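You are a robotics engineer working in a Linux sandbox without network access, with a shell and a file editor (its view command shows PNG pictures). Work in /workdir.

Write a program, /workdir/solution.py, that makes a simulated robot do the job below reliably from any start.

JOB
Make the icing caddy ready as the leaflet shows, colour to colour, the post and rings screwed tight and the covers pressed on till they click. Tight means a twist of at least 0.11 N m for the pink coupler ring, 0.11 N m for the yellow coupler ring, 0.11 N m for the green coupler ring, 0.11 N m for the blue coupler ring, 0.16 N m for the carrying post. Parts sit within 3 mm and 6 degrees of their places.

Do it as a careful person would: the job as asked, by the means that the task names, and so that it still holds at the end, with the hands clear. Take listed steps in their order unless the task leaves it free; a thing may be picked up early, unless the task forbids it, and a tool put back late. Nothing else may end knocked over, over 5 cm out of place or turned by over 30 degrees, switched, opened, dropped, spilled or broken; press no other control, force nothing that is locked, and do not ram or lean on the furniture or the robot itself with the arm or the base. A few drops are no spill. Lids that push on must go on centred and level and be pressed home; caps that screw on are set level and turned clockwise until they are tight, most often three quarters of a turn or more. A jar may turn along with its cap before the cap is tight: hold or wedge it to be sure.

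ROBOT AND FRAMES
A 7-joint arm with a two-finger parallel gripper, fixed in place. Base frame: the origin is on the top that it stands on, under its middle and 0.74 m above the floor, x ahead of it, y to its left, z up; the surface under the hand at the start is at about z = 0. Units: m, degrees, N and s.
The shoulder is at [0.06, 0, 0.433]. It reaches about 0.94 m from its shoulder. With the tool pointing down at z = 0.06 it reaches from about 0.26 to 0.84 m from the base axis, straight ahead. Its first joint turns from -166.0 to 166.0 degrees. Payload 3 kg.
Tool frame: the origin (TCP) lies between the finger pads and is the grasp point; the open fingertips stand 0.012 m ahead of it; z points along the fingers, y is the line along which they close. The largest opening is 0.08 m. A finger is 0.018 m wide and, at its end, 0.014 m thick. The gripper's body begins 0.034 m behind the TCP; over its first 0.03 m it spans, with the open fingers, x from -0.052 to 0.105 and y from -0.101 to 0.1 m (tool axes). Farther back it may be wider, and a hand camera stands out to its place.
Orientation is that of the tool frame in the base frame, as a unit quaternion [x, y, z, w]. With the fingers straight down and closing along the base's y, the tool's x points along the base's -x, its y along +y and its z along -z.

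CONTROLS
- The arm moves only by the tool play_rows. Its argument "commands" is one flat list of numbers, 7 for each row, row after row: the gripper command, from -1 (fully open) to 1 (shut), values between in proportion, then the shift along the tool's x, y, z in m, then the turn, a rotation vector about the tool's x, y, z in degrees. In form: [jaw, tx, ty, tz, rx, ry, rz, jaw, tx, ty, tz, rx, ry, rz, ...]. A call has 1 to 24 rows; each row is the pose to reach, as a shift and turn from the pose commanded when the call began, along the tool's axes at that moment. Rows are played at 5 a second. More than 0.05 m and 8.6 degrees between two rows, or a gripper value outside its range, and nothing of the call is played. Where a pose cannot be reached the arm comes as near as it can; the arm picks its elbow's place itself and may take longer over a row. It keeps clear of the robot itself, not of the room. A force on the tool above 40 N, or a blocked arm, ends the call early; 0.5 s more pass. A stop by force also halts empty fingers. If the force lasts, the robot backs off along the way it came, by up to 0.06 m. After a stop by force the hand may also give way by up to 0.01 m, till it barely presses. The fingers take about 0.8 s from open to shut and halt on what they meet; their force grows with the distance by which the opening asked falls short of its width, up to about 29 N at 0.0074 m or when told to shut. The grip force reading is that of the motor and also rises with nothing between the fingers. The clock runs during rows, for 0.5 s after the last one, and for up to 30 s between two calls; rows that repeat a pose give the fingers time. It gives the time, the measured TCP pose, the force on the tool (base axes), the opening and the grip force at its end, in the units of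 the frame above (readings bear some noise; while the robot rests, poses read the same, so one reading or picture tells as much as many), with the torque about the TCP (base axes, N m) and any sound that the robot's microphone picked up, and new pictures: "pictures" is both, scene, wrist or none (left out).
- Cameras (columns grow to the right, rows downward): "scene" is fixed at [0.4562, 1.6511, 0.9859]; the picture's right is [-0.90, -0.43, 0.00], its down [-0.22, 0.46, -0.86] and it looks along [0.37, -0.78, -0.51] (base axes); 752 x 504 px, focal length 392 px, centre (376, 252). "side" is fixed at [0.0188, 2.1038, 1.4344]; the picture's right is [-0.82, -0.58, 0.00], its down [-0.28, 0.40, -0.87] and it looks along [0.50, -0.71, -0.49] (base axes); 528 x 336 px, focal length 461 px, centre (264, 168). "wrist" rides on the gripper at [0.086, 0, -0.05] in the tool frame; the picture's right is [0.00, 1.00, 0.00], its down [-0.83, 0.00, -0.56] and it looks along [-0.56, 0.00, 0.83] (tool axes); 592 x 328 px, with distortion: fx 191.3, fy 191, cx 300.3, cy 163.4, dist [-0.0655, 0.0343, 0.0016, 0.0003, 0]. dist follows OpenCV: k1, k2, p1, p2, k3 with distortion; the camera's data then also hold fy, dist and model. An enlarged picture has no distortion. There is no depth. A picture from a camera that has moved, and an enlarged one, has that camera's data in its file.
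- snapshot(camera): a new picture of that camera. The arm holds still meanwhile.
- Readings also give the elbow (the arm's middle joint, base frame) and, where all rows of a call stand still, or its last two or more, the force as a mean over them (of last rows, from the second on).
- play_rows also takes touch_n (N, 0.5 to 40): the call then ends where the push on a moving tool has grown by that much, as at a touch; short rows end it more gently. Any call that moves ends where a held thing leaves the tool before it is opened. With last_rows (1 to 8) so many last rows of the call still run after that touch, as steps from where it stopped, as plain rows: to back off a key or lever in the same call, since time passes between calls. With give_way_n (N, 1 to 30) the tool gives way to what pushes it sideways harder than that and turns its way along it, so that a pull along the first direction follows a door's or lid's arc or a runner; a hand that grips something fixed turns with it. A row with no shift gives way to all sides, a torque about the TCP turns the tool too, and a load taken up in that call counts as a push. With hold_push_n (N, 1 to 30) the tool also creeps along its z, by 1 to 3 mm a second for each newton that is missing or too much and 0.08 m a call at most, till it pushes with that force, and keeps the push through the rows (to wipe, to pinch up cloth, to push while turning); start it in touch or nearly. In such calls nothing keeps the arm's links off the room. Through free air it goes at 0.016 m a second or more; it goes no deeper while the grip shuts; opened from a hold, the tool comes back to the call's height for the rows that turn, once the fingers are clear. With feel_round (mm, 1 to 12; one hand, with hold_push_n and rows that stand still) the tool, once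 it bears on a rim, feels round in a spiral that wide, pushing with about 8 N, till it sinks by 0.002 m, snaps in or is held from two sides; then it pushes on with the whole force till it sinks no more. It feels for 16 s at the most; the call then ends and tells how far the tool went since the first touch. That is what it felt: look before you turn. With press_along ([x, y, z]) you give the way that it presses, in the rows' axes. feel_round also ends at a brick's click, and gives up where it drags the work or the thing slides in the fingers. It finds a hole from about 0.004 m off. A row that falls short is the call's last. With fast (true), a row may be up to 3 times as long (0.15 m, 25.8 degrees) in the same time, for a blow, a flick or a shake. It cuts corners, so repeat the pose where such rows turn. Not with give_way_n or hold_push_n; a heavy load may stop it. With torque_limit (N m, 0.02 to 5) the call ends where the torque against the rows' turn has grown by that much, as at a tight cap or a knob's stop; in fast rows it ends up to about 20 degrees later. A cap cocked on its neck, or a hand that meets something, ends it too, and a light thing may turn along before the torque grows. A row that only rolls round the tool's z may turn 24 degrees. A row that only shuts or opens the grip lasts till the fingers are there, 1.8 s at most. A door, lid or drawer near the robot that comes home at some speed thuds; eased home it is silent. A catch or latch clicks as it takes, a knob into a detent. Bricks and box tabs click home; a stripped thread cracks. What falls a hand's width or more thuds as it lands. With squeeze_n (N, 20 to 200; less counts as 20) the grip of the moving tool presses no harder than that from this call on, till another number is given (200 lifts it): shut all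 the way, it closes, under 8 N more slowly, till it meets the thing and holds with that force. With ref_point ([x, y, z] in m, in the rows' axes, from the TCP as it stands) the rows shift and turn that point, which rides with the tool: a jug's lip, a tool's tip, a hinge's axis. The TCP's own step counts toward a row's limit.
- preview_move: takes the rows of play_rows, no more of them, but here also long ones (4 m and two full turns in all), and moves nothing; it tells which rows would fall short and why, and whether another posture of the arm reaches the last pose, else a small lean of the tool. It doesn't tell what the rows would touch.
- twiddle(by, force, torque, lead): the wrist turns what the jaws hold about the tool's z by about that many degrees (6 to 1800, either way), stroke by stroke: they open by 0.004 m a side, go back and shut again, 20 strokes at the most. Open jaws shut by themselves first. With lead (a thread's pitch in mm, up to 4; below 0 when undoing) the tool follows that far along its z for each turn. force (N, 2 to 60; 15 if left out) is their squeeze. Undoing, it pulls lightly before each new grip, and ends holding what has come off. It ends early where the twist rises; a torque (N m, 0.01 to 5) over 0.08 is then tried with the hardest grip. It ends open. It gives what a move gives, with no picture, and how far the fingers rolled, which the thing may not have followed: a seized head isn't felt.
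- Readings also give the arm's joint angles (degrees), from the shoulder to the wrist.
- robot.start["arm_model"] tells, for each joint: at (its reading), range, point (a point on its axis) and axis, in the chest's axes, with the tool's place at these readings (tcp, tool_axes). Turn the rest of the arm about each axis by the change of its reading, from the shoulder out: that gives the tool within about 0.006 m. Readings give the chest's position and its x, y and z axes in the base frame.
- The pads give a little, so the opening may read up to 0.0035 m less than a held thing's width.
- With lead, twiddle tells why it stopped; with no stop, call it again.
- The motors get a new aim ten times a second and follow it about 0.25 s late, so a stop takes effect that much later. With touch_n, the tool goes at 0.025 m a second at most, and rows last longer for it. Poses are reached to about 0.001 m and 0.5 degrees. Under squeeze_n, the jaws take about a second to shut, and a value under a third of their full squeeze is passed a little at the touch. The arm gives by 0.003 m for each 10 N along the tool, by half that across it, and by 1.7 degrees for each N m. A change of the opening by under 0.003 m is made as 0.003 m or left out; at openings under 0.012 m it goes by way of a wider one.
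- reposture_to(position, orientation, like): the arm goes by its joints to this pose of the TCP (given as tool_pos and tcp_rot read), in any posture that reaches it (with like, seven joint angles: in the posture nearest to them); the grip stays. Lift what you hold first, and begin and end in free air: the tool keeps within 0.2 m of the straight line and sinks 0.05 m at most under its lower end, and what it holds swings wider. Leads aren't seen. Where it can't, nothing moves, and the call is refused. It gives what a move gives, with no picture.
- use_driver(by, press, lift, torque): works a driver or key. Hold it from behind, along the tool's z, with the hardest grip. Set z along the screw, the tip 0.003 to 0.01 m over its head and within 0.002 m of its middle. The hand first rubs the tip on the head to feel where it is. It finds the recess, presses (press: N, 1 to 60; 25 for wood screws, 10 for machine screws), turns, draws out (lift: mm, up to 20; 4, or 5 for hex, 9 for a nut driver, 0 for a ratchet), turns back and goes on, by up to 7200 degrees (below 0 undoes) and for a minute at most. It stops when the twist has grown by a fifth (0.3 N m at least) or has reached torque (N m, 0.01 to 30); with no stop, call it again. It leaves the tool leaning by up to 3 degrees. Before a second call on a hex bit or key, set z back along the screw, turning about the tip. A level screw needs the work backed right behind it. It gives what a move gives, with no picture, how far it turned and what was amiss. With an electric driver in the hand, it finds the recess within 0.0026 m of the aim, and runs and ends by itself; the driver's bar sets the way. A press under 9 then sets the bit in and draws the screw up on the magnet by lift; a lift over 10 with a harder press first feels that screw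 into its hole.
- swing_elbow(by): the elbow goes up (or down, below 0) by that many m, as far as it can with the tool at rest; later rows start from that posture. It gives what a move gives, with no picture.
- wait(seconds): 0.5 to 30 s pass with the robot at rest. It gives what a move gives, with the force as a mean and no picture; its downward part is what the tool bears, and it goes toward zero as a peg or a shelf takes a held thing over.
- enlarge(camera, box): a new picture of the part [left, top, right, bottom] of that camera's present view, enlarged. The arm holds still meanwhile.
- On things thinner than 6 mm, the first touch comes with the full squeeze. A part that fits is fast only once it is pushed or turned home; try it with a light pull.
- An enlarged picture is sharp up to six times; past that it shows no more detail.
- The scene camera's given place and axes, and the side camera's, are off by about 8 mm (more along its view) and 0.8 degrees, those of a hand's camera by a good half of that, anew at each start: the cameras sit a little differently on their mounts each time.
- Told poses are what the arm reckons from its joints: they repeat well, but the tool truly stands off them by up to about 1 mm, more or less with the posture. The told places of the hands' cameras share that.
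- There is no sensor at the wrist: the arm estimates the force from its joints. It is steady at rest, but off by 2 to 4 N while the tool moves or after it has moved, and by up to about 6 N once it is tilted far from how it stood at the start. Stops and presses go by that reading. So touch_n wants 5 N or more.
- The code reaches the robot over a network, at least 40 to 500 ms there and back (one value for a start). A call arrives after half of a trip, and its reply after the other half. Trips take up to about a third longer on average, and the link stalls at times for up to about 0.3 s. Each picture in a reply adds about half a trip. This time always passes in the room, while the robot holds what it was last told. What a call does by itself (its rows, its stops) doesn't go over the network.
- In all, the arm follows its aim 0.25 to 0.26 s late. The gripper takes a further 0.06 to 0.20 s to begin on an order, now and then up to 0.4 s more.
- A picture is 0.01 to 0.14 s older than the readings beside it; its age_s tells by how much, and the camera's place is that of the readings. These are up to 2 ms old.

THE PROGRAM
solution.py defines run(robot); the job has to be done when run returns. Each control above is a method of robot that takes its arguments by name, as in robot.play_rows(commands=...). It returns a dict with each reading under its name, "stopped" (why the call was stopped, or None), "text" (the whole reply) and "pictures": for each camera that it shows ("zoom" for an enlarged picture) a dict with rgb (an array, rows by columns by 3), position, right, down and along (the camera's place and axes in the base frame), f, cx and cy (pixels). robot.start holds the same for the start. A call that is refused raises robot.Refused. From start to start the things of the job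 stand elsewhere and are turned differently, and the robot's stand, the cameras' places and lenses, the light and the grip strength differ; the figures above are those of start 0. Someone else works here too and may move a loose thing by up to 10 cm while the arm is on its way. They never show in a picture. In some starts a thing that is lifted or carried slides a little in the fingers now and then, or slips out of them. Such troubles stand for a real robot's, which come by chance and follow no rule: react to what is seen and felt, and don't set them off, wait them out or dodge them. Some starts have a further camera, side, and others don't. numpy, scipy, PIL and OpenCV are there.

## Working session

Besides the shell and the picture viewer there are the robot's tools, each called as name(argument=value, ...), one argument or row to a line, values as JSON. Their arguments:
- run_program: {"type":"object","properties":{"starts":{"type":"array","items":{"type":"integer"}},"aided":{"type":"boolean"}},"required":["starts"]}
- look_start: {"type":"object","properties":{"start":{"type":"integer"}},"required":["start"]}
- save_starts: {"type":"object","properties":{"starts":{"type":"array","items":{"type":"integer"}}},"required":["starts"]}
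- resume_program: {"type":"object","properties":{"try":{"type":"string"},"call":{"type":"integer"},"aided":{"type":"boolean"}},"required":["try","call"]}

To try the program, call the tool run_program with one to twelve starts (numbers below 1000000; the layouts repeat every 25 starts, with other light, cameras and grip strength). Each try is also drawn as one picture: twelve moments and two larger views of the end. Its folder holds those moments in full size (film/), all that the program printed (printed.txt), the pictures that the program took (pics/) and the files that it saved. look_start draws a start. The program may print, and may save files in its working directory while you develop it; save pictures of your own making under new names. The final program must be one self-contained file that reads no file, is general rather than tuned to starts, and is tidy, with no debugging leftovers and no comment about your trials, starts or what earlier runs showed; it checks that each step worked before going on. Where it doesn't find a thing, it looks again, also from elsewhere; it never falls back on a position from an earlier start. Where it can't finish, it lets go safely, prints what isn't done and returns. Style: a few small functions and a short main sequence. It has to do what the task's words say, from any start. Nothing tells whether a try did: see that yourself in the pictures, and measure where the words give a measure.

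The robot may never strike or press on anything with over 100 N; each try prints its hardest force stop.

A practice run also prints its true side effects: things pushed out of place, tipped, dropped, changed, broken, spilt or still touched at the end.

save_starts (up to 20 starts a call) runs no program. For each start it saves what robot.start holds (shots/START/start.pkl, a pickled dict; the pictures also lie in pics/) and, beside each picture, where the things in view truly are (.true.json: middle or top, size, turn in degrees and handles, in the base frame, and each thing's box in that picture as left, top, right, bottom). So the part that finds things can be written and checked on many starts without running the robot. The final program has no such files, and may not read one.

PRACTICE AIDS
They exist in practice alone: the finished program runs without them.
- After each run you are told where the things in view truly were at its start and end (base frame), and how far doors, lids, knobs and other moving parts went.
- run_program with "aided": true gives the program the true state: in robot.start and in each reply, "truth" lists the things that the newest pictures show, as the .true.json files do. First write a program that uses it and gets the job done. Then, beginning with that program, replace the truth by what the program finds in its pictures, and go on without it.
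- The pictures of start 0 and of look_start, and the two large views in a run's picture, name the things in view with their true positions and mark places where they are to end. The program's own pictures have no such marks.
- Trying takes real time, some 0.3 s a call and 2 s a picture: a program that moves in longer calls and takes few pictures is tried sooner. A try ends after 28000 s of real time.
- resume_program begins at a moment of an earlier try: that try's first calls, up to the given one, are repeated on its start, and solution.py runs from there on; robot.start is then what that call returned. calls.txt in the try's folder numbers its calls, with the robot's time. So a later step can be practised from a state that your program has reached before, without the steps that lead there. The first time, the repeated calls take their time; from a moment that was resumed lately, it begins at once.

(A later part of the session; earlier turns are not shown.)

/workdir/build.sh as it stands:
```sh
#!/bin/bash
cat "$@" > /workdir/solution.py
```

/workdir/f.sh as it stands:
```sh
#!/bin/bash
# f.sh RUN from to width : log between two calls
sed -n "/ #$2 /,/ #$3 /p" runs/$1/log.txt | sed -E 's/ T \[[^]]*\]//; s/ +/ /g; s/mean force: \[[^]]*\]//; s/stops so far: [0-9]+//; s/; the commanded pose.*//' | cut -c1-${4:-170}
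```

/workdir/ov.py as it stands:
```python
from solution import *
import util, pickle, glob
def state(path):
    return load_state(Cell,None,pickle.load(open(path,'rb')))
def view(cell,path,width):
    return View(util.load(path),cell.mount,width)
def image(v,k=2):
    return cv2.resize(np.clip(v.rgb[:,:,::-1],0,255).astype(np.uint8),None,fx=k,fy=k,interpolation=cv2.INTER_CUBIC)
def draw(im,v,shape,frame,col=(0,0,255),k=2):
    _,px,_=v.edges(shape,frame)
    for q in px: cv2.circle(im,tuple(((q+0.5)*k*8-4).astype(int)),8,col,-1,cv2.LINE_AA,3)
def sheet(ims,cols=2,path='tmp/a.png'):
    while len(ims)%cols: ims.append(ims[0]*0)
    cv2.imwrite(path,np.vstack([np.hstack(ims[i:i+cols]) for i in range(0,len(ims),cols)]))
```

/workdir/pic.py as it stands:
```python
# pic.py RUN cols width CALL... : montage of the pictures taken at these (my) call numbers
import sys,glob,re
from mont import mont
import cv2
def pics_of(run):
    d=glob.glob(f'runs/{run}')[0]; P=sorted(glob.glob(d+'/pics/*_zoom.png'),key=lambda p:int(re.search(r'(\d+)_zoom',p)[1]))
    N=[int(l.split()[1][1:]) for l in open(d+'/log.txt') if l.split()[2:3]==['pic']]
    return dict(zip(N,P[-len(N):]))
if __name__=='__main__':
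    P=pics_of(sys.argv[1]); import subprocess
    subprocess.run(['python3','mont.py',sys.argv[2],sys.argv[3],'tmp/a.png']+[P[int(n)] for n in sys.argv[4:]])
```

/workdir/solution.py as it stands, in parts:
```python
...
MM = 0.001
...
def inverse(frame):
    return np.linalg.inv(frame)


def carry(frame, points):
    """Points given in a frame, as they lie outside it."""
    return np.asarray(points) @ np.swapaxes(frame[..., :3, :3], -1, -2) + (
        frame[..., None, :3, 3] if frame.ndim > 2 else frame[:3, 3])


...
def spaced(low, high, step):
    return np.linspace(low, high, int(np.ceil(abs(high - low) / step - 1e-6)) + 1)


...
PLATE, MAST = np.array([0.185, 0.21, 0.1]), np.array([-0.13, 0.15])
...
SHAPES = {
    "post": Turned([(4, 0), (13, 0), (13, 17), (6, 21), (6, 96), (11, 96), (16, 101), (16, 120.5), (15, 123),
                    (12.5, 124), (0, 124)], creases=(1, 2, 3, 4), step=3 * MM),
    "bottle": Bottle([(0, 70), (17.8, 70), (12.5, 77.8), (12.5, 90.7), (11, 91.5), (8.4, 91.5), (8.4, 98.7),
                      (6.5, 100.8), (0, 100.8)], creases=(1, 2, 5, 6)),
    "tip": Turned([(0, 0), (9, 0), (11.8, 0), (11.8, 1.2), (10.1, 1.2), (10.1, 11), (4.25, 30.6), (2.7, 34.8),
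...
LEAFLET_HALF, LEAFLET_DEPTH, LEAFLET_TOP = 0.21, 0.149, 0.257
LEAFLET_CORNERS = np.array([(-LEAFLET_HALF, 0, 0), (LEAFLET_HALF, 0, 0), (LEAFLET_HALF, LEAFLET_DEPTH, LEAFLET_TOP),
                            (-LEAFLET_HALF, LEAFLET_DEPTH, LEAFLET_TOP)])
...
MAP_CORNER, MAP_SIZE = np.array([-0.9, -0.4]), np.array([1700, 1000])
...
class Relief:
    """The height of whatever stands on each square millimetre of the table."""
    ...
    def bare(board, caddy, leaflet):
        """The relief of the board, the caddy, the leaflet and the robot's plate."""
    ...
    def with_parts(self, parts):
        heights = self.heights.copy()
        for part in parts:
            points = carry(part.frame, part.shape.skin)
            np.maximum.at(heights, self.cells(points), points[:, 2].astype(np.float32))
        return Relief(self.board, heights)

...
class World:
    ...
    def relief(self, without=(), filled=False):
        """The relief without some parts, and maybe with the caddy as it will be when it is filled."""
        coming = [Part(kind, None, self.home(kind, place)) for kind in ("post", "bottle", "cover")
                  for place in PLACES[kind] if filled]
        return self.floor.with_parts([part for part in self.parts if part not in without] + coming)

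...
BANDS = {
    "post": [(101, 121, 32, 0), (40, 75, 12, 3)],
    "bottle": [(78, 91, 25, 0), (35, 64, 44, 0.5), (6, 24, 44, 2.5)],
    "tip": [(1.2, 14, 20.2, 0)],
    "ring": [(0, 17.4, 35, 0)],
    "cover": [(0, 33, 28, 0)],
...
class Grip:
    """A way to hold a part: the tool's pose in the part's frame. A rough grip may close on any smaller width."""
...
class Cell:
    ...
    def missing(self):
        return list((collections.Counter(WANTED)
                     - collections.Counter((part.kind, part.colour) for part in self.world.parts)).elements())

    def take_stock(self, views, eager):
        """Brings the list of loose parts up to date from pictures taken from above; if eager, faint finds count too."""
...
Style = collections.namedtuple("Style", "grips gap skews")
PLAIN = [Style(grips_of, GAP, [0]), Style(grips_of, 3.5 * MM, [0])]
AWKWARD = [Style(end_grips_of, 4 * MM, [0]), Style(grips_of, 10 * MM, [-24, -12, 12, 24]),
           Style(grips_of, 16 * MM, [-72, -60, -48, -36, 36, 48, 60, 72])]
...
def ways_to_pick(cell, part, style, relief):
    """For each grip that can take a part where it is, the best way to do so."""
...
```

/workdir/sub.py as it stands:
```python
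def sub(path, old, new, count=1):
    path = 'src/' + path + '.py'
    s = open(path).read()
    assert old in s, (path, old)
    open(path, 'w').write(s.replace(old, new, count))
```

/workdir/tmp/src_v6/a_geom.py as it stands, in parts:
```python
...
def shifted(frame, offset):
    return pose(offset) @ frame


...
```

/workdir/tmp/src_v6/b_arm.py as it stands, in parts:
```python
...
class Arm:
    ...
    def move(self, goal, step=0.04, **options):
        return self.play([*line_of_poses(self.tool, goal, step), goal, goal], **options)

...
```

View /workdir/tmp/a.png

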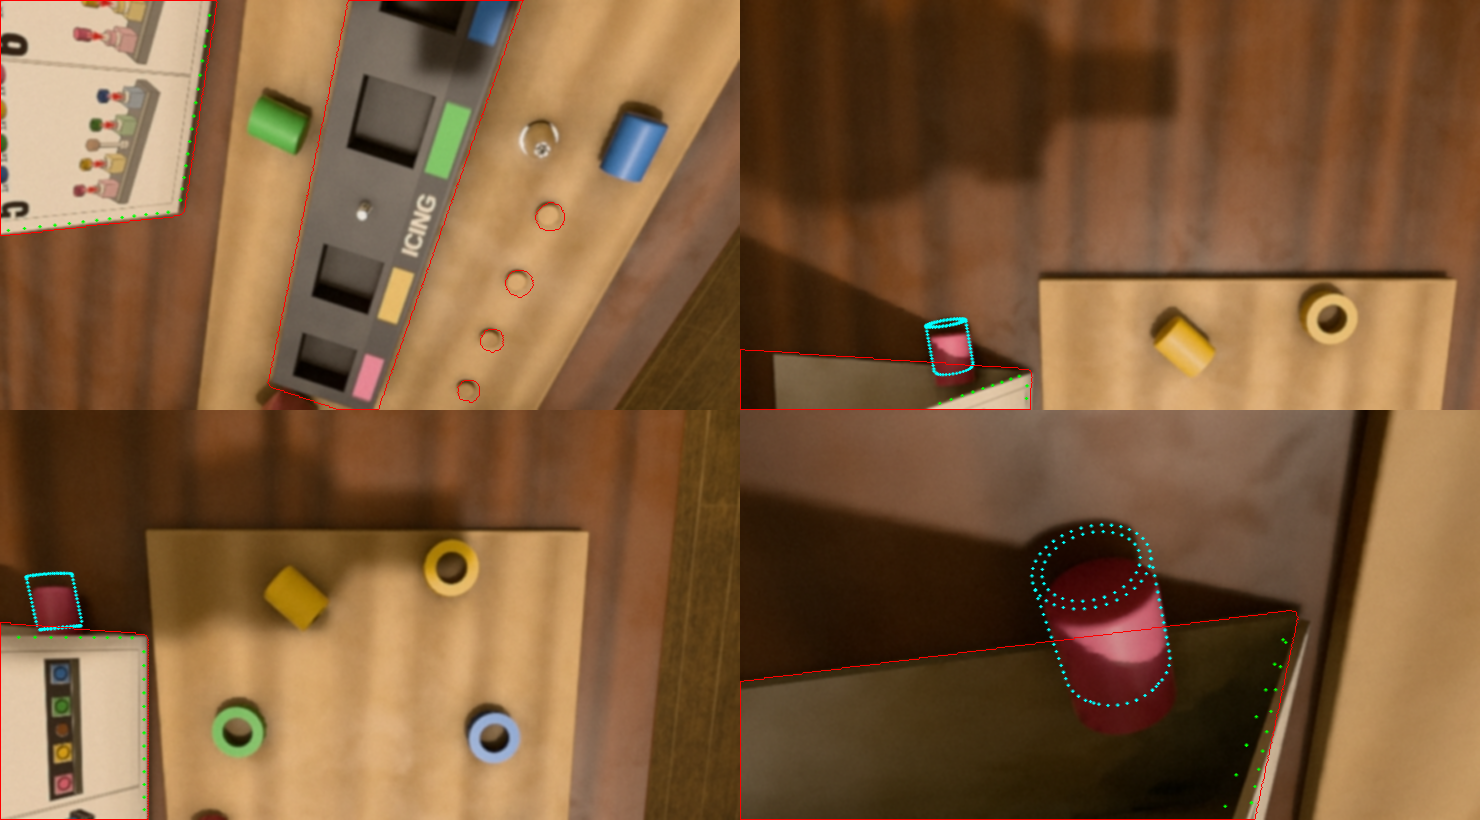

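```bash
cd /workdir && cat src/f_plan.py src/i_move.py src/j_hand.py
```

```text
# ---------------------------------------------------------------- choosing grips and ways

GAP = 6 * MM
HAND_CLOUD = np.vstack(box_points(HAND, 10 * MM))
HAND_CORNERS = np.vstack(box_points(HAND, 1))
SIGHT_LINE = np.linspace((0.08, 0, -0.055), (0.04, 0, -0.03), 8)

# Where each kind of part may be held: from and to along its axis, its width there (mm) and a cost.
BANDS = {
    "post": [(101, 121, 32, 0), (40, 75, 12, 3)],
    "bottle": [(78, 91, 25, 0), (35, 64, 44, 0.5), (6, 24, 44, 2.5)],
    "tip": [(1.2, 14, 20.2, 0)],
    "ring": [(0, 17.4, 35, 0)],
    "cover": [(0, 33, 28, 0)],
}
# What it costs if the camera sees a part only from its end, as it does in a grip tilted by -60 or 120.
END_ON = {"post": 3, "bottle": 3, "tip": 2, "ring": 0, "cover": 0.5}


def distance_to(boxes, points):
    """How near the nearest of some points comes to boxes, for each row of points."""
    gaps = [norm(np.maximum(np.abs(carry(inverse(pose(np.multiply(middle, MM)) @ turn(Y, angle)), points))
                            - np.multiply(half, MM), 0)) for middle, half, angle in boxes]
    return np.min(gaps, axis=(0, 2), initial=1)


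class Grip:
    """A way to hold a part: the tool's pose in the part's frame. A rough grip may close on any smaller width."""

    def __init__(self, frame, width, tilt, cost, rough=False):
        self.frame, self.inverse, self.width, self.tilt = frame, inverse(frame), width, tilt
        self.cost, self.rough = cost, rough

    def holds(self, opening):
        return (6 * MM if self.rough else self.width - 4.5 * MM) < opening < self.width + 2 * MM


def band_grips(shape, low, high, width, cost):
    """For each tilt and depth of the fingers, the grip that bears best on a band, and some higher up."""
    line, skin = Z * spaced(low, high, MM)[:, None], shape.skin[::max(1, len(shape.skin) // 500)]
    wider = shape.skin[shape.skin[:, 1] > width / 2 + 0.6 * MM] - Y * width / 2
    wider, heights = wider[::1 + len(wider) // 500], np.arange(low - 9 * MM, high + 15 * MM, 1.5 * MM)
    for tilt, back in grid(np.arange(-172.5, 181, 7.5), (0, 3 * MM, 6 * MM, 9 * MM)):
        frames = pose(Z * heights[:, None]) @ hand_down(0, tilt) @ pose(-Z * (3 * MM + back))
        on_pad = (np.abs(carry(inverse(frames), line) - Z * 3 * MM) < 8.5 * MM).all(2)
        bearing = on_pad.sum(1) * MM - 0.05 * np.abs(heights - (low + high) / 2)
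        bearing *= distance_to(HAND, carry(inverse(frames), skin)) > 6 * MM
        bearing *= distance_to(FINGER, carry(inverse(frames), wider)) > 1.4 * MM
        upward = 0 if back else int(low < 0.01 and abs(tilt) < 55) - int(high > shape.length - 3 * MM and abs(tilt) > 125)
        for index in np.unique(bearing.argmax() + upward * np.array([0, 2, 4, 6])):
            if 0 <= index < len(heights) and bearing[index] > 5 * MM and (tilt % 180 or not back):
                yield Grip(frames[index], width, tilt, cost + 0.015 / bearing[index] + back / 0.01 + 0.7 * (tilt != 0))


@functools.cache
def grips_of(kind):
    grips = [grip for *sizes, cost in BANDS[kind] for grip in band_grips(SHAPES[kind], *np.multiply(sizes, MM), cost)]
    for grip in grips:
        grip.cost += END_ON[kind] * max(0, 1 - abs(wrap(grip.tilt + 60, 180)) / 35)
    if kind == "post":
        grips = [grip for grip in grips if (not -85 < grip.tilt < -35 if grip.width > 0.02 else 67 < abs(grip.tilt) < 113)]
    if kind == "bottle":
        grips += [Grip(turn(Z, spin) @ grip.frame, grip.width, grip.tilt, grip.cost)
                  for grip in grips if grip.width < 2 * Bottle.HALF for spin in range(15, 90, 15)]
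    return grips


@functools.cache
def end_grips_of(kind):
    """Grips on the two ends of a short part that lies."""
    shape = SHAPES[kind]
    return [Grip(pose(shape.middle) @ turn(Z, spin) @ turn(Y, 90) @ turn(Z, 90) @ turn(Y, tilt) @ pose(-Z * 3 * MM),
                 shape.length, 90, 2) for spin in (0, 180) for tilt in (-20, 0, 20) if kind in ("ring", "cover")]


def hand_costs(kinematics, relief, hands, opening, most_slant=65):
    """How awkward each pose of the open hand is (infinite where it cannot be), and its joint angles."""
    costs, joints = np.full(len(hands), np.inf), np.zeros((len(hands), 7))
    left = np.flatnonzero((180 - lean(hands) < most_slant) & (relief.room(hands, HAND_CORNERS, (5,), 4 * MM) > 0))
    fingers = relief.room(hands[left], np.vstack(finger_clouds(opening, 3 * MM)), (2, 3, 4), 0.6 * MM)
    left, fingers = left[fingers > 0], fingers[fingers > 0]
    body = relief.room(hands[left], HAND_CLOUD, (5, 9, 15), 4 * MM)
    left, tightness = left[body > 0], (8 / fingers - 2)[body > 0] + 15 / body[body > 0] - 1
    if len(left):
        joints[left], reached = kinematics.solve(hands[left])
        lack = np.maximum(0, -kinematics.headroom(joints[left], relief)) / 0.012
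        reached &= lack < 1
        strain = 6 * lack + kinematics.strain(joints[left])
        blind = relief.room(hands[left], SIGHT_LINE, (9,), 0) == 0
        slant = ((180 - lean(hands[left])) / 45) ** 2
        strain += (np.maximum(0, 0.33 - norm(hands[left, :2, 3] - MAST)) / 0.05) ** 2
        failed = sum(apart(hands[left], other) < 0.08 for other in kinematics.shunned)
        costs[left] = np.where(reached, tightness + strain + slant + 1.5 * blind + 2 * failed, np.inf)
    return costs, joints


def best_hands(kinematics, relief, frames, grips, extra=0, gap=GAP, skews=0):
    """For each grip, the best of a part's frames to hold it in: cost, tool pose and joint angles."""
    best = {}
    for width in {grip.width for grip in grips}:
        alike = [grip for grip in grips if grip.width == width]
        pads = frames @ np.array([grip.frame for grip in alike])[:, None] @ pose(Z * 6 * MM)
        hands = pose(pads[..., :3, 3], (turn(Z, skews) @ pads)[..., :3, :3]) @ pose(-Z * 6 * MM)
        costs, joints = hand_costs(kinematics, relief, hands.reshape(-1, 4, 4), width + 2 * gap)
        costs, joints = costs.reshape(len(alike), -1) + extra, joints.reshape(len(alike), -1, 7)
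        for row, (grip, column) in enumerate(zip(alike, costs.argmin(1))):
            if np.isfinite(costs[row, column]):
                best[grip] = costs[row, column], hands[row, column], joints[row, column]
    return best


# ---------------------------------------------------------------- planning the next move

Hold = collections.namedtuple("Hold", "cost hand joints opening")
Plan = collections.namedtuple("Plan", "cost part grip pick put place")

# Ways to take a part: its grips, the gap beside each finger and how far askew the hand comes down.
Style = collections.namedtuple("Style", "grips gap skews")
PLAIN = [Style(grips_of, GAP, [0]), Style(grips_of, 3.5 * MM, [0])]
AWKWARD = [Style(end_grips_of, 4 * MM, [0]), Style(grips_of, 10 * MM, [-24, -12, 12, 24]),
           Style(grips_of, 16 * MM, [-72, -60, -48, -36, 36, 48, 60, 72])]

# The lean of a part that lies, and how far out of plumb it may be let go and still right itself.
LYING = {"post": 88.3, "bottle": 90, "tip": 107, "ring": 90, "cover": 90}
RIGHTS_ITSELF = {"post": (0,), "bottle": (0, 7.5), "tip": (0, 12, 24), "ring": (0, 15, 30, 42), "cover": (0, 7.5, 15)}


def spins(kind):
    """The turns about its axis that leave a part looking the same."""
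    return turn(Z, np.arange(0, 360, 90 if kind == "bottle" else 15))


def ways_to_pick(cell, part, style, relief):
    """For each grip that can take a part where it is, the best way to do so."""
    frames = np.tile(part.frame @ spins(part.kind), (len(style.skews), 1, 1))
    skews = np.repeat(style.skews, len(spins(part.kind)))
    best = best_hands(cell.arm.kinematics, relief, frames, style.grips(part.kind), np.abs(skews) / 8, style.gap, skews)
    overhangs = part.kind == "bottle" and lean(part.frame) > 45
    return {grip: Hold(cost + grip.cost + 3 * (overhangs and grip.width < 0.03), hand, joints, grip.width + 2 * style.gap)
            for grip, (cost, hand, joints) in best.items()}


def best_hold(cell, part, styles, relief):
    """The best way to take a part in the first of some styles that has any, or None."""
    holds = next(filter(None, (ways_to_pick(cell, part, style, relief) for style in styles)), {})
    return min(holds.values(), key=lambda hold: hold.cost, default=None)


def plan_carry(cell, part, picks, relief, goals, extra=0, most=60):
    """The best way to take a part to one of some poses with a single grip, or None."""
    grips = [grip for grip in picks if (lean(goals @ grip.frame) > 115).any()]
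    grips = sorted(grips, key=lambda grip: picks[grip].cost + (180 - lean(goals @ grip.frame).max()) / 30)[:most]
    puts = best_hands(cell.arm.kinematics, relief, goals, grips, extra)
    plans = [Plan(picks[grip].cost + put[0], part, grip, picks[grip], Hold(*put, grip.width + 2 * GAP), None)
             for grip, put in puts.items()]
    return min(plans, key=lambda plan: plan.cost, default=None)


def free_spots(relief, near, needed, count=6):
    """Level places with room round them, within easy reach, near a point and away from some that are needed."""
    spots = carry(relief.board, grid(spaced(-0.51, 0.51, 0.015), spaced(-0.17, 0.12, 0.015), [0]))
    spots[:, 2] = relief.top(spots)
    rings = spots[:, None] + around(np.arange(0, 360, 20), np.arange(0.01, 0.121, 0.01)[:, None]).reshape(-1, 3)
    steps = (relief.top(rings, 5) - rings[..., 2]).reshape(len(spots), 12, -1)
    level = np.cumprod((np.abs(steps) < MM).all(2), 1).sum(1) * 0.01
    room = np.cumprod((steps < 5 * MM).all(2), 1).sum(1) * 0.01
    far = np.maximum(0, np.abs(norm(spots) - 0.58) - 0.1)
    merits = room + 0.5 * np.minimum(level, 0.07) - 0.05 * norm(spots - near) - 0.3 * far
    merits[(level < 0.025) | (spots[:, 2] > BOARD_TOP + MM)] = -np.inf
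    for point in needed:
        merits[norm((spots - point)[:, :2]) < 0.12] = -np.inf
    for _ in range(count):
        best = merits.argmax()
        if np.isfinite(merits[best]):
            yield spots[best]
        merits[norm(spots - spots[best]) < 0.08] = -np.inf


def stances(part, tilt, misses):
    """Poses in which to let a part go so that it comes to rest at a tilt, and how far each is off."""
    misses = np.unique(np.outer((-1, 1), misses))
    frames = [grounded(part.shape, turn(Y, tilt + miss) @ pose(-part.shape.middle * bool(tilt)), 0) for miss in misses]
    return np.array(frames), np.abs(misses)


def plan_standing(cell, part, picks, relief, spots):
    """The best way to stand a part upright on one of some free spots."""
    frames, misses = stances(part, 0, RIGHTS_ITSELF[part.kind])
    goals = pose(spots)[:, None, None] @ turn(Z, ALL_ROUND[::2, None]) @ frames
    extra = misses / 10 + 0.2 * np.arange(len(spots))[:, None, None] + np.zeros(goals.shape[:3])
    return plan_carry(cell, part, picks, relief, goals.reshape(-1, 4, 4), extra.ravel(), most=30)


def plan_laying(cell, part, picks, relief, spots):
    """The best way to lay a part down on a free spot so that it can be turned upright from there."""
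    tilt = LYING[part.kind]
    frames, misses = stances(part, tilt, (0, 12) if lean(part.frame) > 130 else (0,))
    goals = pose(spots)[:, None, None, None] @ turn(Z, ALL_ROUND[::2, None, None]) @ frames[:, None] @ turn(Z, (0, 180))
    righting = sorted((grip for grip in grips_of(part.kind) if 37 < tilt - grip.tilt < 53), key=lambda grip: grip.cost)
    rests = goals[:, :, misses.argmin()].reshape(-1, 4, 4)
    onward = [hand_costs(cell.arm.kinematics, relief, rests @ grip.frame, grip.width + 2 * GAP)[0] for grip in righting[:8]]
    onward = np.reshape(onward, (-1, *goals.shape[:2], 1, 2)).min((0, 4))[..., None]
    extra = onward + misses[:, None] / 10 + np.zeros(goals.shape[:4])
    return plan_carry(cell, part, picks, relief, goals.reshape(-1, 4, 4), extra.ravel(), most=20)


def plan_shifting(cell, part, picks, relief, spots):
    """The best way to pinch a part anyhow and to carry it, as it lies, to a free spot."""
    picks = {Grip(inverse(part.frame) @ pick.hand, pick.opening - 4 * MM, grip.tilt, 0, rough=True): pick
             for grip, pick in sorted(picks.items(), key=lambda item: item[1].cost)[:6]}
    goals = pose(spots)[:, None] @ turn(Z, ALL_ROUND) @ grounded(part.shape, shifted(part.frame, -part.middle), 0)
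    return plan_carry(cell, part, picks, relief, goals.reshape(-1, 4, 4))


def plan_move(cell, part, style, place=None, needed=()):
    """How to bring a part to a place or else to a spot where it is easier to take; None if there is no way."""
    world, options = cell.world, []
    picks = ways_to_pick(cell, part, style, world.relief())
    if not picks:
        return None
    if place:
        goal = shifted(world.home(part.kind, place), Z * SEATS[part.kind].rest)
        if direct := plan_carry(cell, part, picks, world.relief([part]), goal @ spins(part.kind)):
            options.append((direct.cost, direct._replace(place=place)))
    if not options or direct.cost > 7:
        relief = world.relief([part], filled=True)
        spots = np.array(list(free_spots(relief, part.middle, needed)))
        exact = [(plan_standing, 4), (plan_laying, 5 if part.kind == "cover" else 9)]
        for planner, toll in exact * (style in PLAIN) + [(plan_shifting, 20)]:
            if plan := planner(cell, part, picks, relief, spots):
                options.append((plan.cost + toll + 2 * part.moves, plan))
    dbg("options", part, place, style.gap, [round(cost, 1) for cost, _ in options])  #D
    return min(options, key=lambda option: option[0], default=(0, None))[1]


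def blockers(cell, part, styles):
    """The loose parts in the way of the best grip on a part, and the points that the hand and arm need for it."""
    world, kinematics = cell.world, cell.arm.kinematics
    others = [other for other in world.loose() if other is not part and norm(other.middle - part.middle) < 0.45]
    if hold := best_hold(cell, part, styles, world.relief(others)):
        needed = np.vstack([carry(hold.hand, HAND_CORNERS), kinematics.link_points(hold.joints[None])[0]])
        for other in others:
            if np.isinf(hand_costs(kinematics, world.floor.with_parts([other]), hold.hand[None], hold.opening)[0]):
                yield other, needed[needed[:, 2] < 0.22]


def choose_move(cell, wishes):
    """The plainest move that furthers one of some wishes, each of them a part and a place for it."""
    def clearing(styles):
        return ((other, style, None, needed) for part, _ in wishes for other, needed in blockers(cell, part, styles)
                for style in PLAIN if other.moves < 3)

    plain = ((part, style, place) for style in PLAIN for part, place in wishes)
    awkward = ((part, style) for style in AWKWARD for part, _ in wishes)
    attempts = itertools.chain(plain, clearing(PLAIN), awkward, clearing(AWKWARD))
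    return next(filter(None, (plan_move(cell, *attempt) for attempt in attempts)), None)


def hemmed_in_later(cell):
    """The small parts that the hand could hardly take any more once the caddy is filled."""
    world = cell.world
    for part in world.loose():
        if part.kind not in ("post", "bottle") and part.moves < 2:
            hold = best_hold(cell, part, PLAIN[:1], world.relief(set(world.loose()) - {part}, filled=True))
            if not hold or hold.cost > 10:
                yield part


# ---------------------------------------------------------------- picking up and putting down

def in_front_of(world, view, part):
    """The mask of the other parts that stand between the camera and a part."""
    others = [other for other in world.parts if other is not part and not (other.place and other.place == part.place)]
    return view.covered_by(others, part.middle)


def refit(cell, part, view):
    """Fits a loose part anew in a close picture: either way round if that is in doubt, and anyhow if it fits badly."""
    finder = Finder([view], cell.world, [in_front_of(cell.world, view, part)])
    other_way = part.frame @ pose(part.shape.middle) @ turn(Y, 180) @ pose(-part.shape.middle)
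    found = finder.near(part, [part.frame] + [other_way] * part.doubtful)
    if found.quality < 0.55:
        others = finder.search(part.kind, part.colour, [part.middle * [1, 1, 0] + Z * cell.world.floor.top(part.middle)])
        others = [one for one in others if one.quality > 0.5 and norm(carry(one.frame, part.shape.middle) - part.middle) < 0.025]
        found = max([found] + others, key=lambda one: one.evidence)
    dbg("refit", part, found.quality, found.evidence, (carry(found.frame, part.shape.middle) - part.middle) * 1e3, turn_between(part.frame, found.frame))  #D
    if found.quality > 0.35:
        round_from_above = part.kind != "bottle" and abs(found.frame[2, 2]) > 0.95
        part.frame, part.doubtful = spun_like(found.frame, part.frame) if round_from_above else found.frame, False
    elif found.evidence < -3:
        cell.world.forget(part)
        raise Trouble(f"the {part} is no longer where it was")


def look_into(cell, part):
    """Looks along a lying part's axis to see at which end its mouth is."""
    axis = unit(part.frame[:3, 2] * [1, 1, 0])
    directions = [Z + slant * sign * axis for slant in (0.9, 0.6) for sign in (-1, 1)]
    if view := cell.look(part.middle, directions, 0.22, 0.1, across=np.cross(axis, Z)):
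        refit(cell, part, view)
    part.doubtful = False


def check_room(cell, hand, planned):
    """Makes sure that there is room for a hand pose that a picture has corrected."""
    change = apart(hand, planned.hand)
    costs, _ = hand_costs(cell.arm.kinematics, cell.world.relief([cell.held]), hand[None], planned.opening, most_slant=80)
    if change > 0.06 or change > 6 * MM and np.isinf(costs[0]):
        raise Trouble("things lie otherwise than was planned for")


def pick(cell, plan):
    """Takes a last look at a part from just above it, and grips it."""
    arm, part, expected = cell.arm, plan.part, plan.part.frame
    arm.set_width(plan.pick.opening)
    cell.travel(shifted(plan.pick.hand, Z * 0.055), plan.pick.joints)
    refit(cell, part, cell.picture(part.middle, part.shape.length + 0.05))
    hand = part.frame @ inverse(expected) @ plan.pick.hand
    check_room(cell, hand, plan.pick)
    arm.reach(shifted(hand, Z * 0.03))
    arm.move(hand, touch_n=9)
    if arm.off(hand) > 4 * MM:
        raise Trouble(f"the hand met something on its way down to the {part}")
    cell.grip = shifted(plan.grip.inverse, (inverse(arm.tool) @ hand)[:3, 3] * [1, 0, 1])
    arm.shut()
    if not plan.grip.holds(arm.width):
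        cell.world.forget(part)
        raise Trouble(f"the fingers did not get the {part}")
    cell.held, cell.plan = part, plan


def see_grip(cell, view):
    """Finds how the held part sits in the fingers: it may have slid or swung down."""
    part, expected, across = cell.held, view.tool @ cell.grip, view.tool[:3, 1]
    down = unit(np.cross(across, np.cross(across, Z)))
    axes, leeway = np.column_stack([np.cross(across, down), across, down]), (1.5 * MM, MM, 4 * MM, 0.5, 8, 0.5)
    hidden = view.covered_by([other for other in cell.world.parts if other is not part], view.tool[:3, 3])
    fits = []
    for slides, swings in (((0, 4), (0,)), ((0, 4, 8, 12), (-24, -12, 0, 12, 24))):
        guesses = [nudged(expected, np.append(slide * MM * down, swing * across), view.tool[:3, 3])
                   for slide, swing in grid(slides, swings)]
        fits += [fit([view], part.shape, guess, leeway, FINE, [hidden], axes) for guess in guesses]
        found = max(fits, key=lambda one: one.evidence)
        if found.quality > 0.6:
            break
    dbg("grip", part, found.quality, found.evidence, (carry(found.frame, part.shape.middle) - carry(expected, part.shape.middle)) * 1e3, turn_between(expected, found.frame))  #D
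    if found.quality < 0.35 or not cell.plan.grip.holds(cell.arm.width):
        raise Trouble(f"the {part} has shifted in the fingers")
    cell.grip, part.frame = inverse(view.tool) @ found.frame, found.frame


def let_go(cell):
    cell.held.frame, cell.held = cell.arm.tool @ cell.grip, None
    cell.arm.withdraw(cell.plan.put.opening)


def set_down(cell, plan):
    """Puts the held part down on the free spot that a plan ends at."""
    arm, part, goal = cell.arm, cell.held, plan.put.hand @ plan.grip.inverse
    cell.travel(shifted(plan.put.hand, Z * 0.03), plan.put.joints)
    see_grip(cell, cell.picture(carry(arm.tool @ cell.grip, part.shape.middle), part.shape.length + 0.04))
    hand = goal @ inverse(cell.grip)
    check_room(cell, hand, plan.put)
    arm.reach(shifted(hand, Z * 8 * MM))
    arm.lower(hand, MM)
    let_go(cell)
    part.moves += 1
    tilt = LYING[part.kind] if lean(goal) > 60 else 0
    across, anchor = np.cross(Z, goal[:3, 2]) if tilt else goal[:3, 1], part.shape.middle * bool(tilt)
    resting = pose(carry(goal, anchor)) @ turn(Z, heading(across) - 90) @ turn(Y, tilt) @ pose(-anchor)
    part.frame = grounded(part.shape, resting, cell.world.floor.top(carry(goal, anchor)))


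def shift_aside(cell, plan):
    """Puts a roughly held part down on a free spot, and looks for how it has come to lie."""
    arm, part = cell.arm, cell.held
    cell.travel(shifted(plan.put.hand, Z * 0.02), plan.put.joints)
    arm.lower(plan.put.hand, MM)
    let_go(cell)
    cell.world.parts.remove(part)
    cell.look_round(part.middle)


def empty_hand(cell):
    """Puts a part that is still held back, or else straight down, and leaves the hand open and clear."""
    arm, part, plan = cell.arm, cell.held, cell.plan
    if part and plan.grip.holds(arm.width):
        with contextlib.suppress(Trouble):
            arm.move(shifted(arm.tool, Z * 0.02))
            cell.travel(shifted(plan.pick.hand, Z * 0.03), plan.pick.joints)
    if part and plan.grip.holds(arm.width):
        arm.lower(shifted(arm.tool, Z * (plan.pick.hand - arm.tool)[2, 3]), 0)
        let_go(cell)
        part.frame = plan.pick.hand @ plan.grip.inverse
    else:
        if part:
            part.frame, cell.held = arm.tool @ cell.grip, None
            cell.world.forget(part)
        arm.withdraw(arm.width + 2 * GAP * (arm.jaw == 1))
```

```bash
cd /workdir && ./build.sh src/[a-z]_*.py dev.py; grep -n "HAND\b\|FINGER" -A6 src/c_shapes.py | sed -n 1,40p; cat > tmp/x.py <<'E'
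import sys; sys.path.insert(0,'.')
from ov import *
import solution
solution.dbg=print
np.set_printoptions(precision=4)
c=state('runs/027_start14/state_0969.pkl'); w=c.world
p=[q for q in w.parts if str(q)=='pink cover'][0]
print(p.middle, carry(inverse(w.leaflet),p.middle), (inverse(w.leaflet)@p.frame)[:3,2], w.leaflet[:3,3], w.leaflet[:3,0])
for st in PLAIN+AWKWARD:
    k=ways_to_pick(c,p,st,w.relief()); print(st.gap,len(k),sorted((round(h.cost,1),g.tilt) for g,h in k.items())[:4])
E
python3 tmp/x.py
```

```text
158:FINGER = [((0, 7.5, 3), (9, 7.5, 9), 0), ((0, 15.5, -11), (10, 6.5, 5), 0), ((0, 19.5, -25), (11, 7.5, 9), 0)]
159:HAND = [((0, 0, -46), (20, 103, 12), 0), ((0, 0, -84), (28, 103, 26), 0), ((-42, 0, -64), (11, 16, 18), 0),
160-        ((92, 0, -67), (12.5, 17, 12.5), -34), ((56, 0, -85), (30, 6, 6), -21), ((0, 0, -150), (46, 46, 40), 0),
161-        ((-45, -45, -125), (32, 32, 16), 0)]
162-
163-
164-def box_points(boxes, step):
165-    """Points on the faces of boxes."""
--
175:    return [(cloud + Y * width / 2) * [1, side, 1] for cloud in box_points(FINGER, step) for side in (-1, 1)]
[0.0895 0.3667 0.0139] [0.2221 0.0535 0.0141] [0.9865 0.1636 0.0007] [ 0.2756  0.2342 -0.0001] [-0.656   0.7548 -0.0008]
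0.006 0 []
0.0035 0 []
0.004 0 []
0.01 0 []
0.016 0 []
```

```bash
cd /workdir && grep -n "floor" src/*.py | cut -c1-150; cat t4.py
```

```text
src/e_world.py:99:        self.floor = Relief.bare(self.board, caddy, leaflet)
src/e_world.py:107:        self.caddy, self.floor = caddy, Relief.bare(self.board, caddy, self.leaflet)
src/e_world.py:137:        return self.floor.with_parts([part for part in self.parts if part not in without] + coming)
src/e_world.py:149:        """The middles of the tiles in which to search, on the floor."""
src/e_world.py:151:        return centres + Z * self.floor.top(centres).clip(0, CADDY_TOP)[:, None]
src/g_find.py:22:def settled(floor, shape, frame):
src/g_find.py:23:    """The frame moved up or down till the shape touches the floor, whose steps may be a little off."""
src/g_find.py:25:    below = floor.top(skin + around(np.arange(0, 360, 90), 2.5 * MM)[:, None]).min(0)
src/g_find.py:36:def can_rest(floor, shape, frame):
src/g_find.py:39:    level, below = skin[:, 2].min(), floor.top(skin)
src/g_find.py:41:    propped = floor.top(skin, 4).max() > level + 3 * MM or not 20 < min(lean(frame), 180 - lean(frame)) < 60
src/g_find.py:87:        """The index of the picture that best shows so large a thing on a point of the floor, or None."""
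src/g_find.py:136:        if np.ptp(self.world.floor.top(carry(found.frame, shape.skin[::7]))) > 2 * MM:
src/g_find.py:138:            propped = fit(views, shape, settled(self.world.floor, shape, propped.frame), RESTING, spreads[1:], hidden)
src/g_find.py:162:            if can_rest(self.world.floor, shape, shifted(frame, shift)):
src/h_cell.py:14:    kept = np.flatnonzero(np.diff(np.floor(np.append(0, np.cumsum(steps)))))
src/i_move.py:134:            if np.isinf(hand_costs(kinematics, world.floor.with_parts([other]), hold.hand[None], hold.opening)[0]):
src/j_hand.py:17:        others = finder.search(part.kind, part.colour, [part.middle * [1, 1, 0] + Z * cell.world.floor.top(part.middle)])
src/j_hand.py:105:    part.frame = grounded(part.shape, resting, cell.world.floor.top(carry(goal, anchor)))
# offline walk-through of the planner: t4.py STATE...
import time,sys,pickle,solution
from solution import *
import os
solution.dbg=(lambda *a:print("       ",*a)) if os.environ.get("V") else (lambda *a:None)
for f in sys.argv[1:]:
  cell=load_state(Cell,None,pickle.load(open(f,'rb'))); W=cell.world; print(f,cell.missing())
  cell.find_missing=lambda:None
  for step in range(36):
    todo=[(k,[p for p in ps if not W.placed(k,p)]) for k,ps in PLACES.items()]; todo=[t for t in todo if t[1]]
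    if not todo: print('  all placed in',step,'moves'); break
    t=time.time()
    try: pl=next_plan(cell,*todo[0])
    except DeadEnd: pl=None; W.parts+=W.blanks
    t=time.time()-t
    if not pl: print('  STUCK',todo[0],[(str(p),p.middle,lean(p.frame)) for p in W.loose() if p.kind==todo[0][0]]); break
    p=pl.part; g=pl.put.hand@pl.grip.inverse
    if os.environ.get("V") or not pl.place or pl.cost>7 or t>12 or min(pl.pick.joints[5],pl.put.joints[5])<0: print('  %-13s r%.2f lean%4.0f -> %-6s cost %4.1f tilt %4d w %d/%d pick lean %2.0f put lean %2.0f/%3.0f %.1fs %s'%(p,norm(p.middle),lean(p.frame),pl.place,pl.cost,pl.grip.tilt,pl.grip.width*1e3,pl.pick.opening*1e3,180-lean(pl.pick.hand),180-lean(pl.put.hand),lean(g),t,np.r_[pl.pick.joints[[2,5]],pl.put.joints[[2,5]]].round()),flush=True)
    if pl.place: p.place=pl.place; p.frame=W.home(p.kind,p.place); continue
    p.moves+=1; tilt=LYING[p.kind] if lean(g)>60 else 0
    across, anchor = np.cross(Z, g[:3, 2]) if tilt else g[:3, 1], p.shape.middle * bool(tilt)
    p.frame=grounded(p.shape,pose(carry(g, anchor)) @ turn(Z, heading(across) - 90) @ turn(Y, tilt) @ pose(-anchor),W.floor.top(carry(g,anchor)))
```

```bash
cd /workdir && ls runs/027_start14/film | head -20; python3 - <<'E'
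import cv2,glob
f=sorted(glob.glob('runs/027_start14/pics/000_*.png')); print(f)
ims=[cv2.imread(x) for x in f if 'wrist' not in x]
ims=[cv2.resize(i,(1000,int(1000*i.shape[0]/i.shape[1])),interpolation=cv2.INTER_CUBIC) for i in ims]
import numpy as np
cv2.imwrite('tmp/a.png',np.vstack(ims))
E
```

```text
00_0s.png
01_57s.png
02_138s.png
03_277s.png
04_439s.png
05_670s.png
06_967s.png
07_1194s.png
08_1470s.png
09_1909s.png
10_2350s.png
11_2748s.png
['runs/027_start14/pics/000_scene.png', 'runs/027_start14/pics/000_side.png', 'runs/027_start14/pics/000_wrist.png']
```

View /workdir/tmp/a.png

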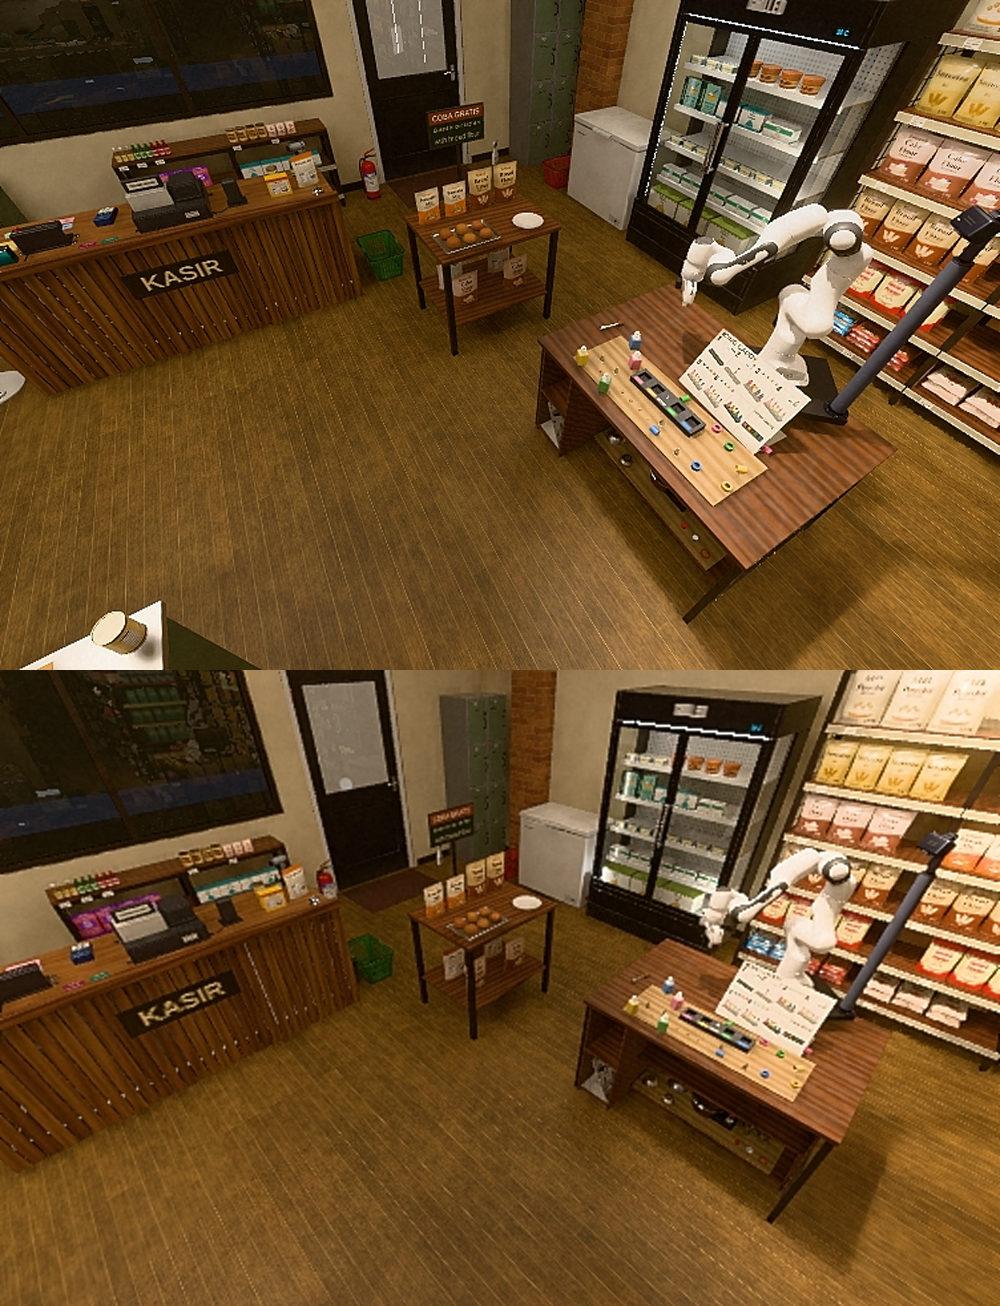

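```bash
cd /workdir && cat > tmp/ed.py <<'E'
import sys; sys.path.insert(0,'.')
from sub import sub
sub('e_world','''    def bare(board, caddy, leaflet):
        """The relief of the board, the caddy, the leaflet and the robot's plate."""
        x, y = np.meshgrid(*[corner + np.arange(size) * MM for corner, size in zip(MAP_CORNER, MAP_SIZE)])
        points = carry(board, np.stack([x, y, 0 * x], -1))
        x, y, _ = np.moveaxis(carry(inverse(leaflet), points), -1, 0)
        heights = (np.abs(x) < LEAFLET_HALF) * LEAFLET_TOP * np.maximum(0, 1 - np.abs(y / LEAFLET_DEPTH - 1))
''','''    def bare(board, caddy, leaflet):
        """The relief of the board, the caddy and the robot's plate: without and with the leaflet that overhangs it."""
        x, y = np.meshgrid(*[corner + np.arange(size) * MM for corner, size in zip(MAP_CORNER, MAP_SIZE)])
        points = carry(board, np.stack([x, y, 0 * x], -1))
        x, y, _ = np.moveaxis(carry(inverse(leaflet), points), -1, 0)
        sheet = (np.abs(x) < LEAFLET_HALF) * LEAFLET_TOP * np.maximum(0, 1 - np.abs(y / LEAFLET_DEPTH - 1))
        heights = PLATE[2] * (np.abs(points) < PLATE).all(-1)
''')
sub('e_world','''        return Relief(board, np.maximum(heights, PLATE[2] * (np.abs(points) < PLATE).all(-1)).astype(np.float32))
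''','''        return [Relief(board, layer.astype(np.float32)) for layer in (heights, np.maximum(heights, sheet))]
''')
sub('e_world','''        self.floor = Relief.bare(''','''        self.floor, self.fixed = Relief.bare(''')
sub('e_world','''        self.caddy, self.floor = caddy, Relief.bare(self.board, caddy, self.leaflet)
''','''        self.caddy = caddy
        self.floor, self.fixed = Relief.bare(self.board, caddy, self.leaflet)
''')
sub('e_world','return self.floor.with_parts(','return self.fixed.with_parts(')
sub('i_move','world.floor.with_parts(','world.fixed.with_parts(')
sub('e_world','''        stand = carry(self.leaflet, np.vstack([LEAFLET_CORNERS, LEAFLET_CORNERS[:2] + 2 * LEAFLET_DEPTH * Y]))
''','')
sub('e_world','''return ([stand] + [carry''','''return ([carry(self.leaflet, LEAFLET_CORNERS)] + [carry''')
sub('f_plan','''def band_grips(shape, low, high, width, cost):
    """For each tilt and depth of the fingers, the grip that bears best on a band, and some higher up."""
    line, skin = Z * spaced(low, high, MM)[:, None], shape.skin[::max(1, len(shape.skin) // 500)]
''','''def bearings(shape, low, high, width):
    """For each tilt and depth of the fingers: tool poses along a band, and how much of it is on the pads in each."""
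    line, skin = Z * spaced(low, high, MM)[:, None], shape.skin[::max(1, len(shape.skin) // 500)]
''')
sub('f_plan','''wider)) > 1.4 * MM
        upward =''','''wider)) > 1.4 * MM
        yield tilt, back, frames, bearing


def band_grips(shape, low, high, width, cost):
    """For each tilt and depth of the fingers, the grip that bears best on a band, and some higher up."""
    for tilt, back, frames, bearing in bearings(shape, low, high, width):
        upward =''')
sub('f_plan','0 <= index < len(heights)','0 <= index < len(frames)')
sub('f_plan','''def hand_costs(''','''@functools.cache
def nips_of(kind):
    """Grips with the pads' edges on one end of a part, for when little of it can be got at."""
    low, high, width = np.multiply(BANDS[kind][0][:3], MM)
    return [Grip(frames[index], width, tilt, 2 + back / 0.005)
            for tilt, back, frames, bearing in bearings(SHAPES[kind], low, high, width) if bearing.max() > 3 * MM
            for index in np.flatnonzero(bearing > 3 * MM)[[0, -1]]]


def hand_costs(''')
sub('i_move','''AWKWARD = [Style(end_grips_of, 4 * MM, [0]), Style(grips_of, 10 * MM, [-24, -12, 12, 24]),
           Style(grips_of, 16 * MM, [-72, -60, -48, -36, 36, 48, 60, 72])]''','''AWKWARD = [Style(end_grips_of, 4 * MM, [0]), Style(grips_of, 10 * MM, [-24, -12, 12, 24]),
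           Style(nips_of, 3.5 * MM, [0]), Style(grips_of, 16 * MM, [-72, -60, -48, -36, 36, 48, 60, 72])]''')
E
python3 tmp/ed.py; ./build.sh src/[a-z]_*.py dev.py; python3 tmp/x.py; cat > tmp/x2.py <<'E'
import sys; sys.path.insert(0,'.')
from ov import *
from pic import pics_of
import solution
solution.dbg=lambda *a: print(*a) if 'cover' in str(a[1]) else None
c=state('runs/027_start14/state_0061.pkl'); w=c.world; w.parts=[]
P=pics_of('027_start14'); N=sorted(P)
a=[n for n in N if 21<=n<=40]; b=[n for n in N if 43<=n<=61]
c.take_stock([view(c,P[n],0.08) for n in a],False); print(c.missing())
c.take_stock([view(c,P[n],0.08) for n in b],True); print(c.missing())
E
python3 tmp/x2.py
```

```text
[0.0895 0.3667 0.0139] [0.2221 0.0535 0.0141] [0.9865 0.1636 0.0007] [ 0.2756  0.2342 -0.0001] [-0.656   0.7548 -0.0008]
0.006 0 []
0.0035 0 []
0.004 0 []
0.01 0 []
0.0035 3 [(np.float64(7.4), np.float64(37.5)), (np.float64(8.0), np.float64(37.5)), (np.float64(9.9), np.float64(67.5))]
0.016 0 []
found pink cover 0.5651666042268105 29.069322343918653 [0.09 0.37 0.01] 89.99872554497237 0
found yellow cover 0.7831664928986214 71.6521341720422 [0.2  0.49 0.03] 89.99844143221966 0
found green cover 0.6191459683827004 70.12670988246413 [0.4  0.2  0.03] 90.00173859178504 0
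found blue cover 0.7116053647058173 57.95859783528203 [0.52 0.4  0.03] 89.99774006219093 0
[]
[]
```

```bash
cd /workdir && cat > tmp/ed.py <<'E'
import sys; sys.path.insert(0,'.')
from sub import sub
sub('j_hand','''def pick(cell, plan):''','''def draw_out(cell):
    """Draws a held part that reaches under the leaflet's side out from there, so that it can be lifted."""
    leaflet = cell.world.leaflet
    x, y, _ = carry(inverse(leaflet) @ cell.held.frame, cell.held.shape.skin).T
    depth = ((LEAFLET_HALF + 5 * MM - np.abs(x)) * (y > 0.01)).max()
    if depth > 0:
        cell.arm.move(shifted(cell.arm.tool, Z * 4 * MM))
        cell.arm.move(shifted(cell.arm.tool, np.sign(x.mean()) * (depth + 0.01) * leaflet[:3, 0]), touch_n=9)


def pick(cell, plan):''')
sub('j_hand','''    cell.held, cell.plan = part, plan
''','''    cell.held, cell.plan = part, plan
    draw_out(cell)
''')
E
python3 tmp/ed.py; ./build.sh src/[a-z]_*.py dev.py; ./f.sh 027_start13 140 152 230; grep -n "TROUBLE" runs/027_start15/log.txt
```

```text
 544 #140 play 17r j1.00 [-3.5 0.4 31.5] [-0.1 0.2 -0.1] {'touch_n': 7} -> t379.6 [618.1 158.8 115. ] F [-0.4, 0.5, -0.4] w24.4 q [ 3 39 12 113 -7 35 34] stopped in row 16: the force on the tool changed by as much as was asked
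 544 touch [ 0.71 0.11 -1.02] [-0.4, 0.5, -0.4]
 547 #141 play 7r j0.07 [ 6.5 0. -49.6] [0. 0. 0.] -> t381.9 [617.6 158.9 164.7] F [-1.7, 0.0, -1.2] w37.4 q [ 2 33 13 115 -5 40 33] 
 547 STATE 141
 548 #142 pic
 548 seated yellow bottle 0.752 44.4 [-0.14 -0.41 -0.46] 0.251
 548 STATE 142
 549 options green bottle green 0.006 [np.float64(1.9)]
 549 PLAN green bottle green 1.92 -7.5 0.025 0.037 [ 0.78 -0.12 0.06] 0.00451
 552 #143 play 13r j0.07 [-228.4 -223.4 -24.4] [-4.3 -0. 32.4] -> t386.9 [ 780.8 -117.5 160.1] F [-1.2, 1.1, -0.7] w37.4 q [-12 56 2 71 3 59 36] 
 553 #144 pic
 553 refit green bottle 0.782 60.7 [0.55 0.55 0. ] [ 0. 0. -0.14]
 554 #145 play 3r j0.07 [-2.4 -0.8 26. ] [-0.1 -0. 0.2] -> t388.9 [ 779.4 -117. 134.2] F [-1.3, 1.5, -1.6] w37.4 q [-12 59 2 70 3 57 36] 
 556 #146 play 3r j0.07 [-4.2 -0.1 29.9] [-0.1 0.1 0.2] {'touch_n': 9} -> t391.2 [ 779.2 -117.3 103.2] F [-2.4, 0.2, 0.3] w37.4 q [-12 62 2 68 3 55 36] 
 558 #147 play 2r j1.00 [0. 0. 0.] [0. 0. 0.] -> t392.4 [ 779.8 -117.6 104.9] F [-1.6, 1.7, 0.1] w24.4 q [-12 62 2 68 3 55 36]  | , the hardest at 40 N | stopped in row 2: the force on the tool passed its limit at 40 N (the readin
 565 #148 play 21r j1.00 [ 222.2 81.2 -107.2] [ 10.2 -3.7 -74.2] -> t397.5 [704.5 91.5 239.5] F [1.3, 0.7, -0.2] w24.4 q [ -3 34 14 100 -15 52 -8]  | , the hardest at 40 N
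 571 #149 play 18r j1.00 [ 90.7 208.4 -46.8] [ 6.5 0.2 -78.4] -> t402.0 [533. 242.1 285.5] F [-1.8, -1.2, -2.5] w24.4 q [ -3 12 32 128 -19 45 -62]  | , the hardest at 40 N
 574 #150 repo {} -> t404.1 [534.3 242.7 284.6] F [-0.3, -0.1, -2.6] w24.4 q [ 27 10 2 129 -11 43 -68] , the hardest at 40 N
 576 #151 play 6r j1.00 [-16.7 -0. 130.1] [-0. 0.1 0. ] -> t406.0 [534.3 242.1 153.3] F [-1.4, 2.0, -1.0] w24.4 q [ 27 27 0 128 -16 28 -63]  | , the hardest at 40 N
 577 #152 pic
383:   852 TROUBLE the fingers did not get the green ring
```

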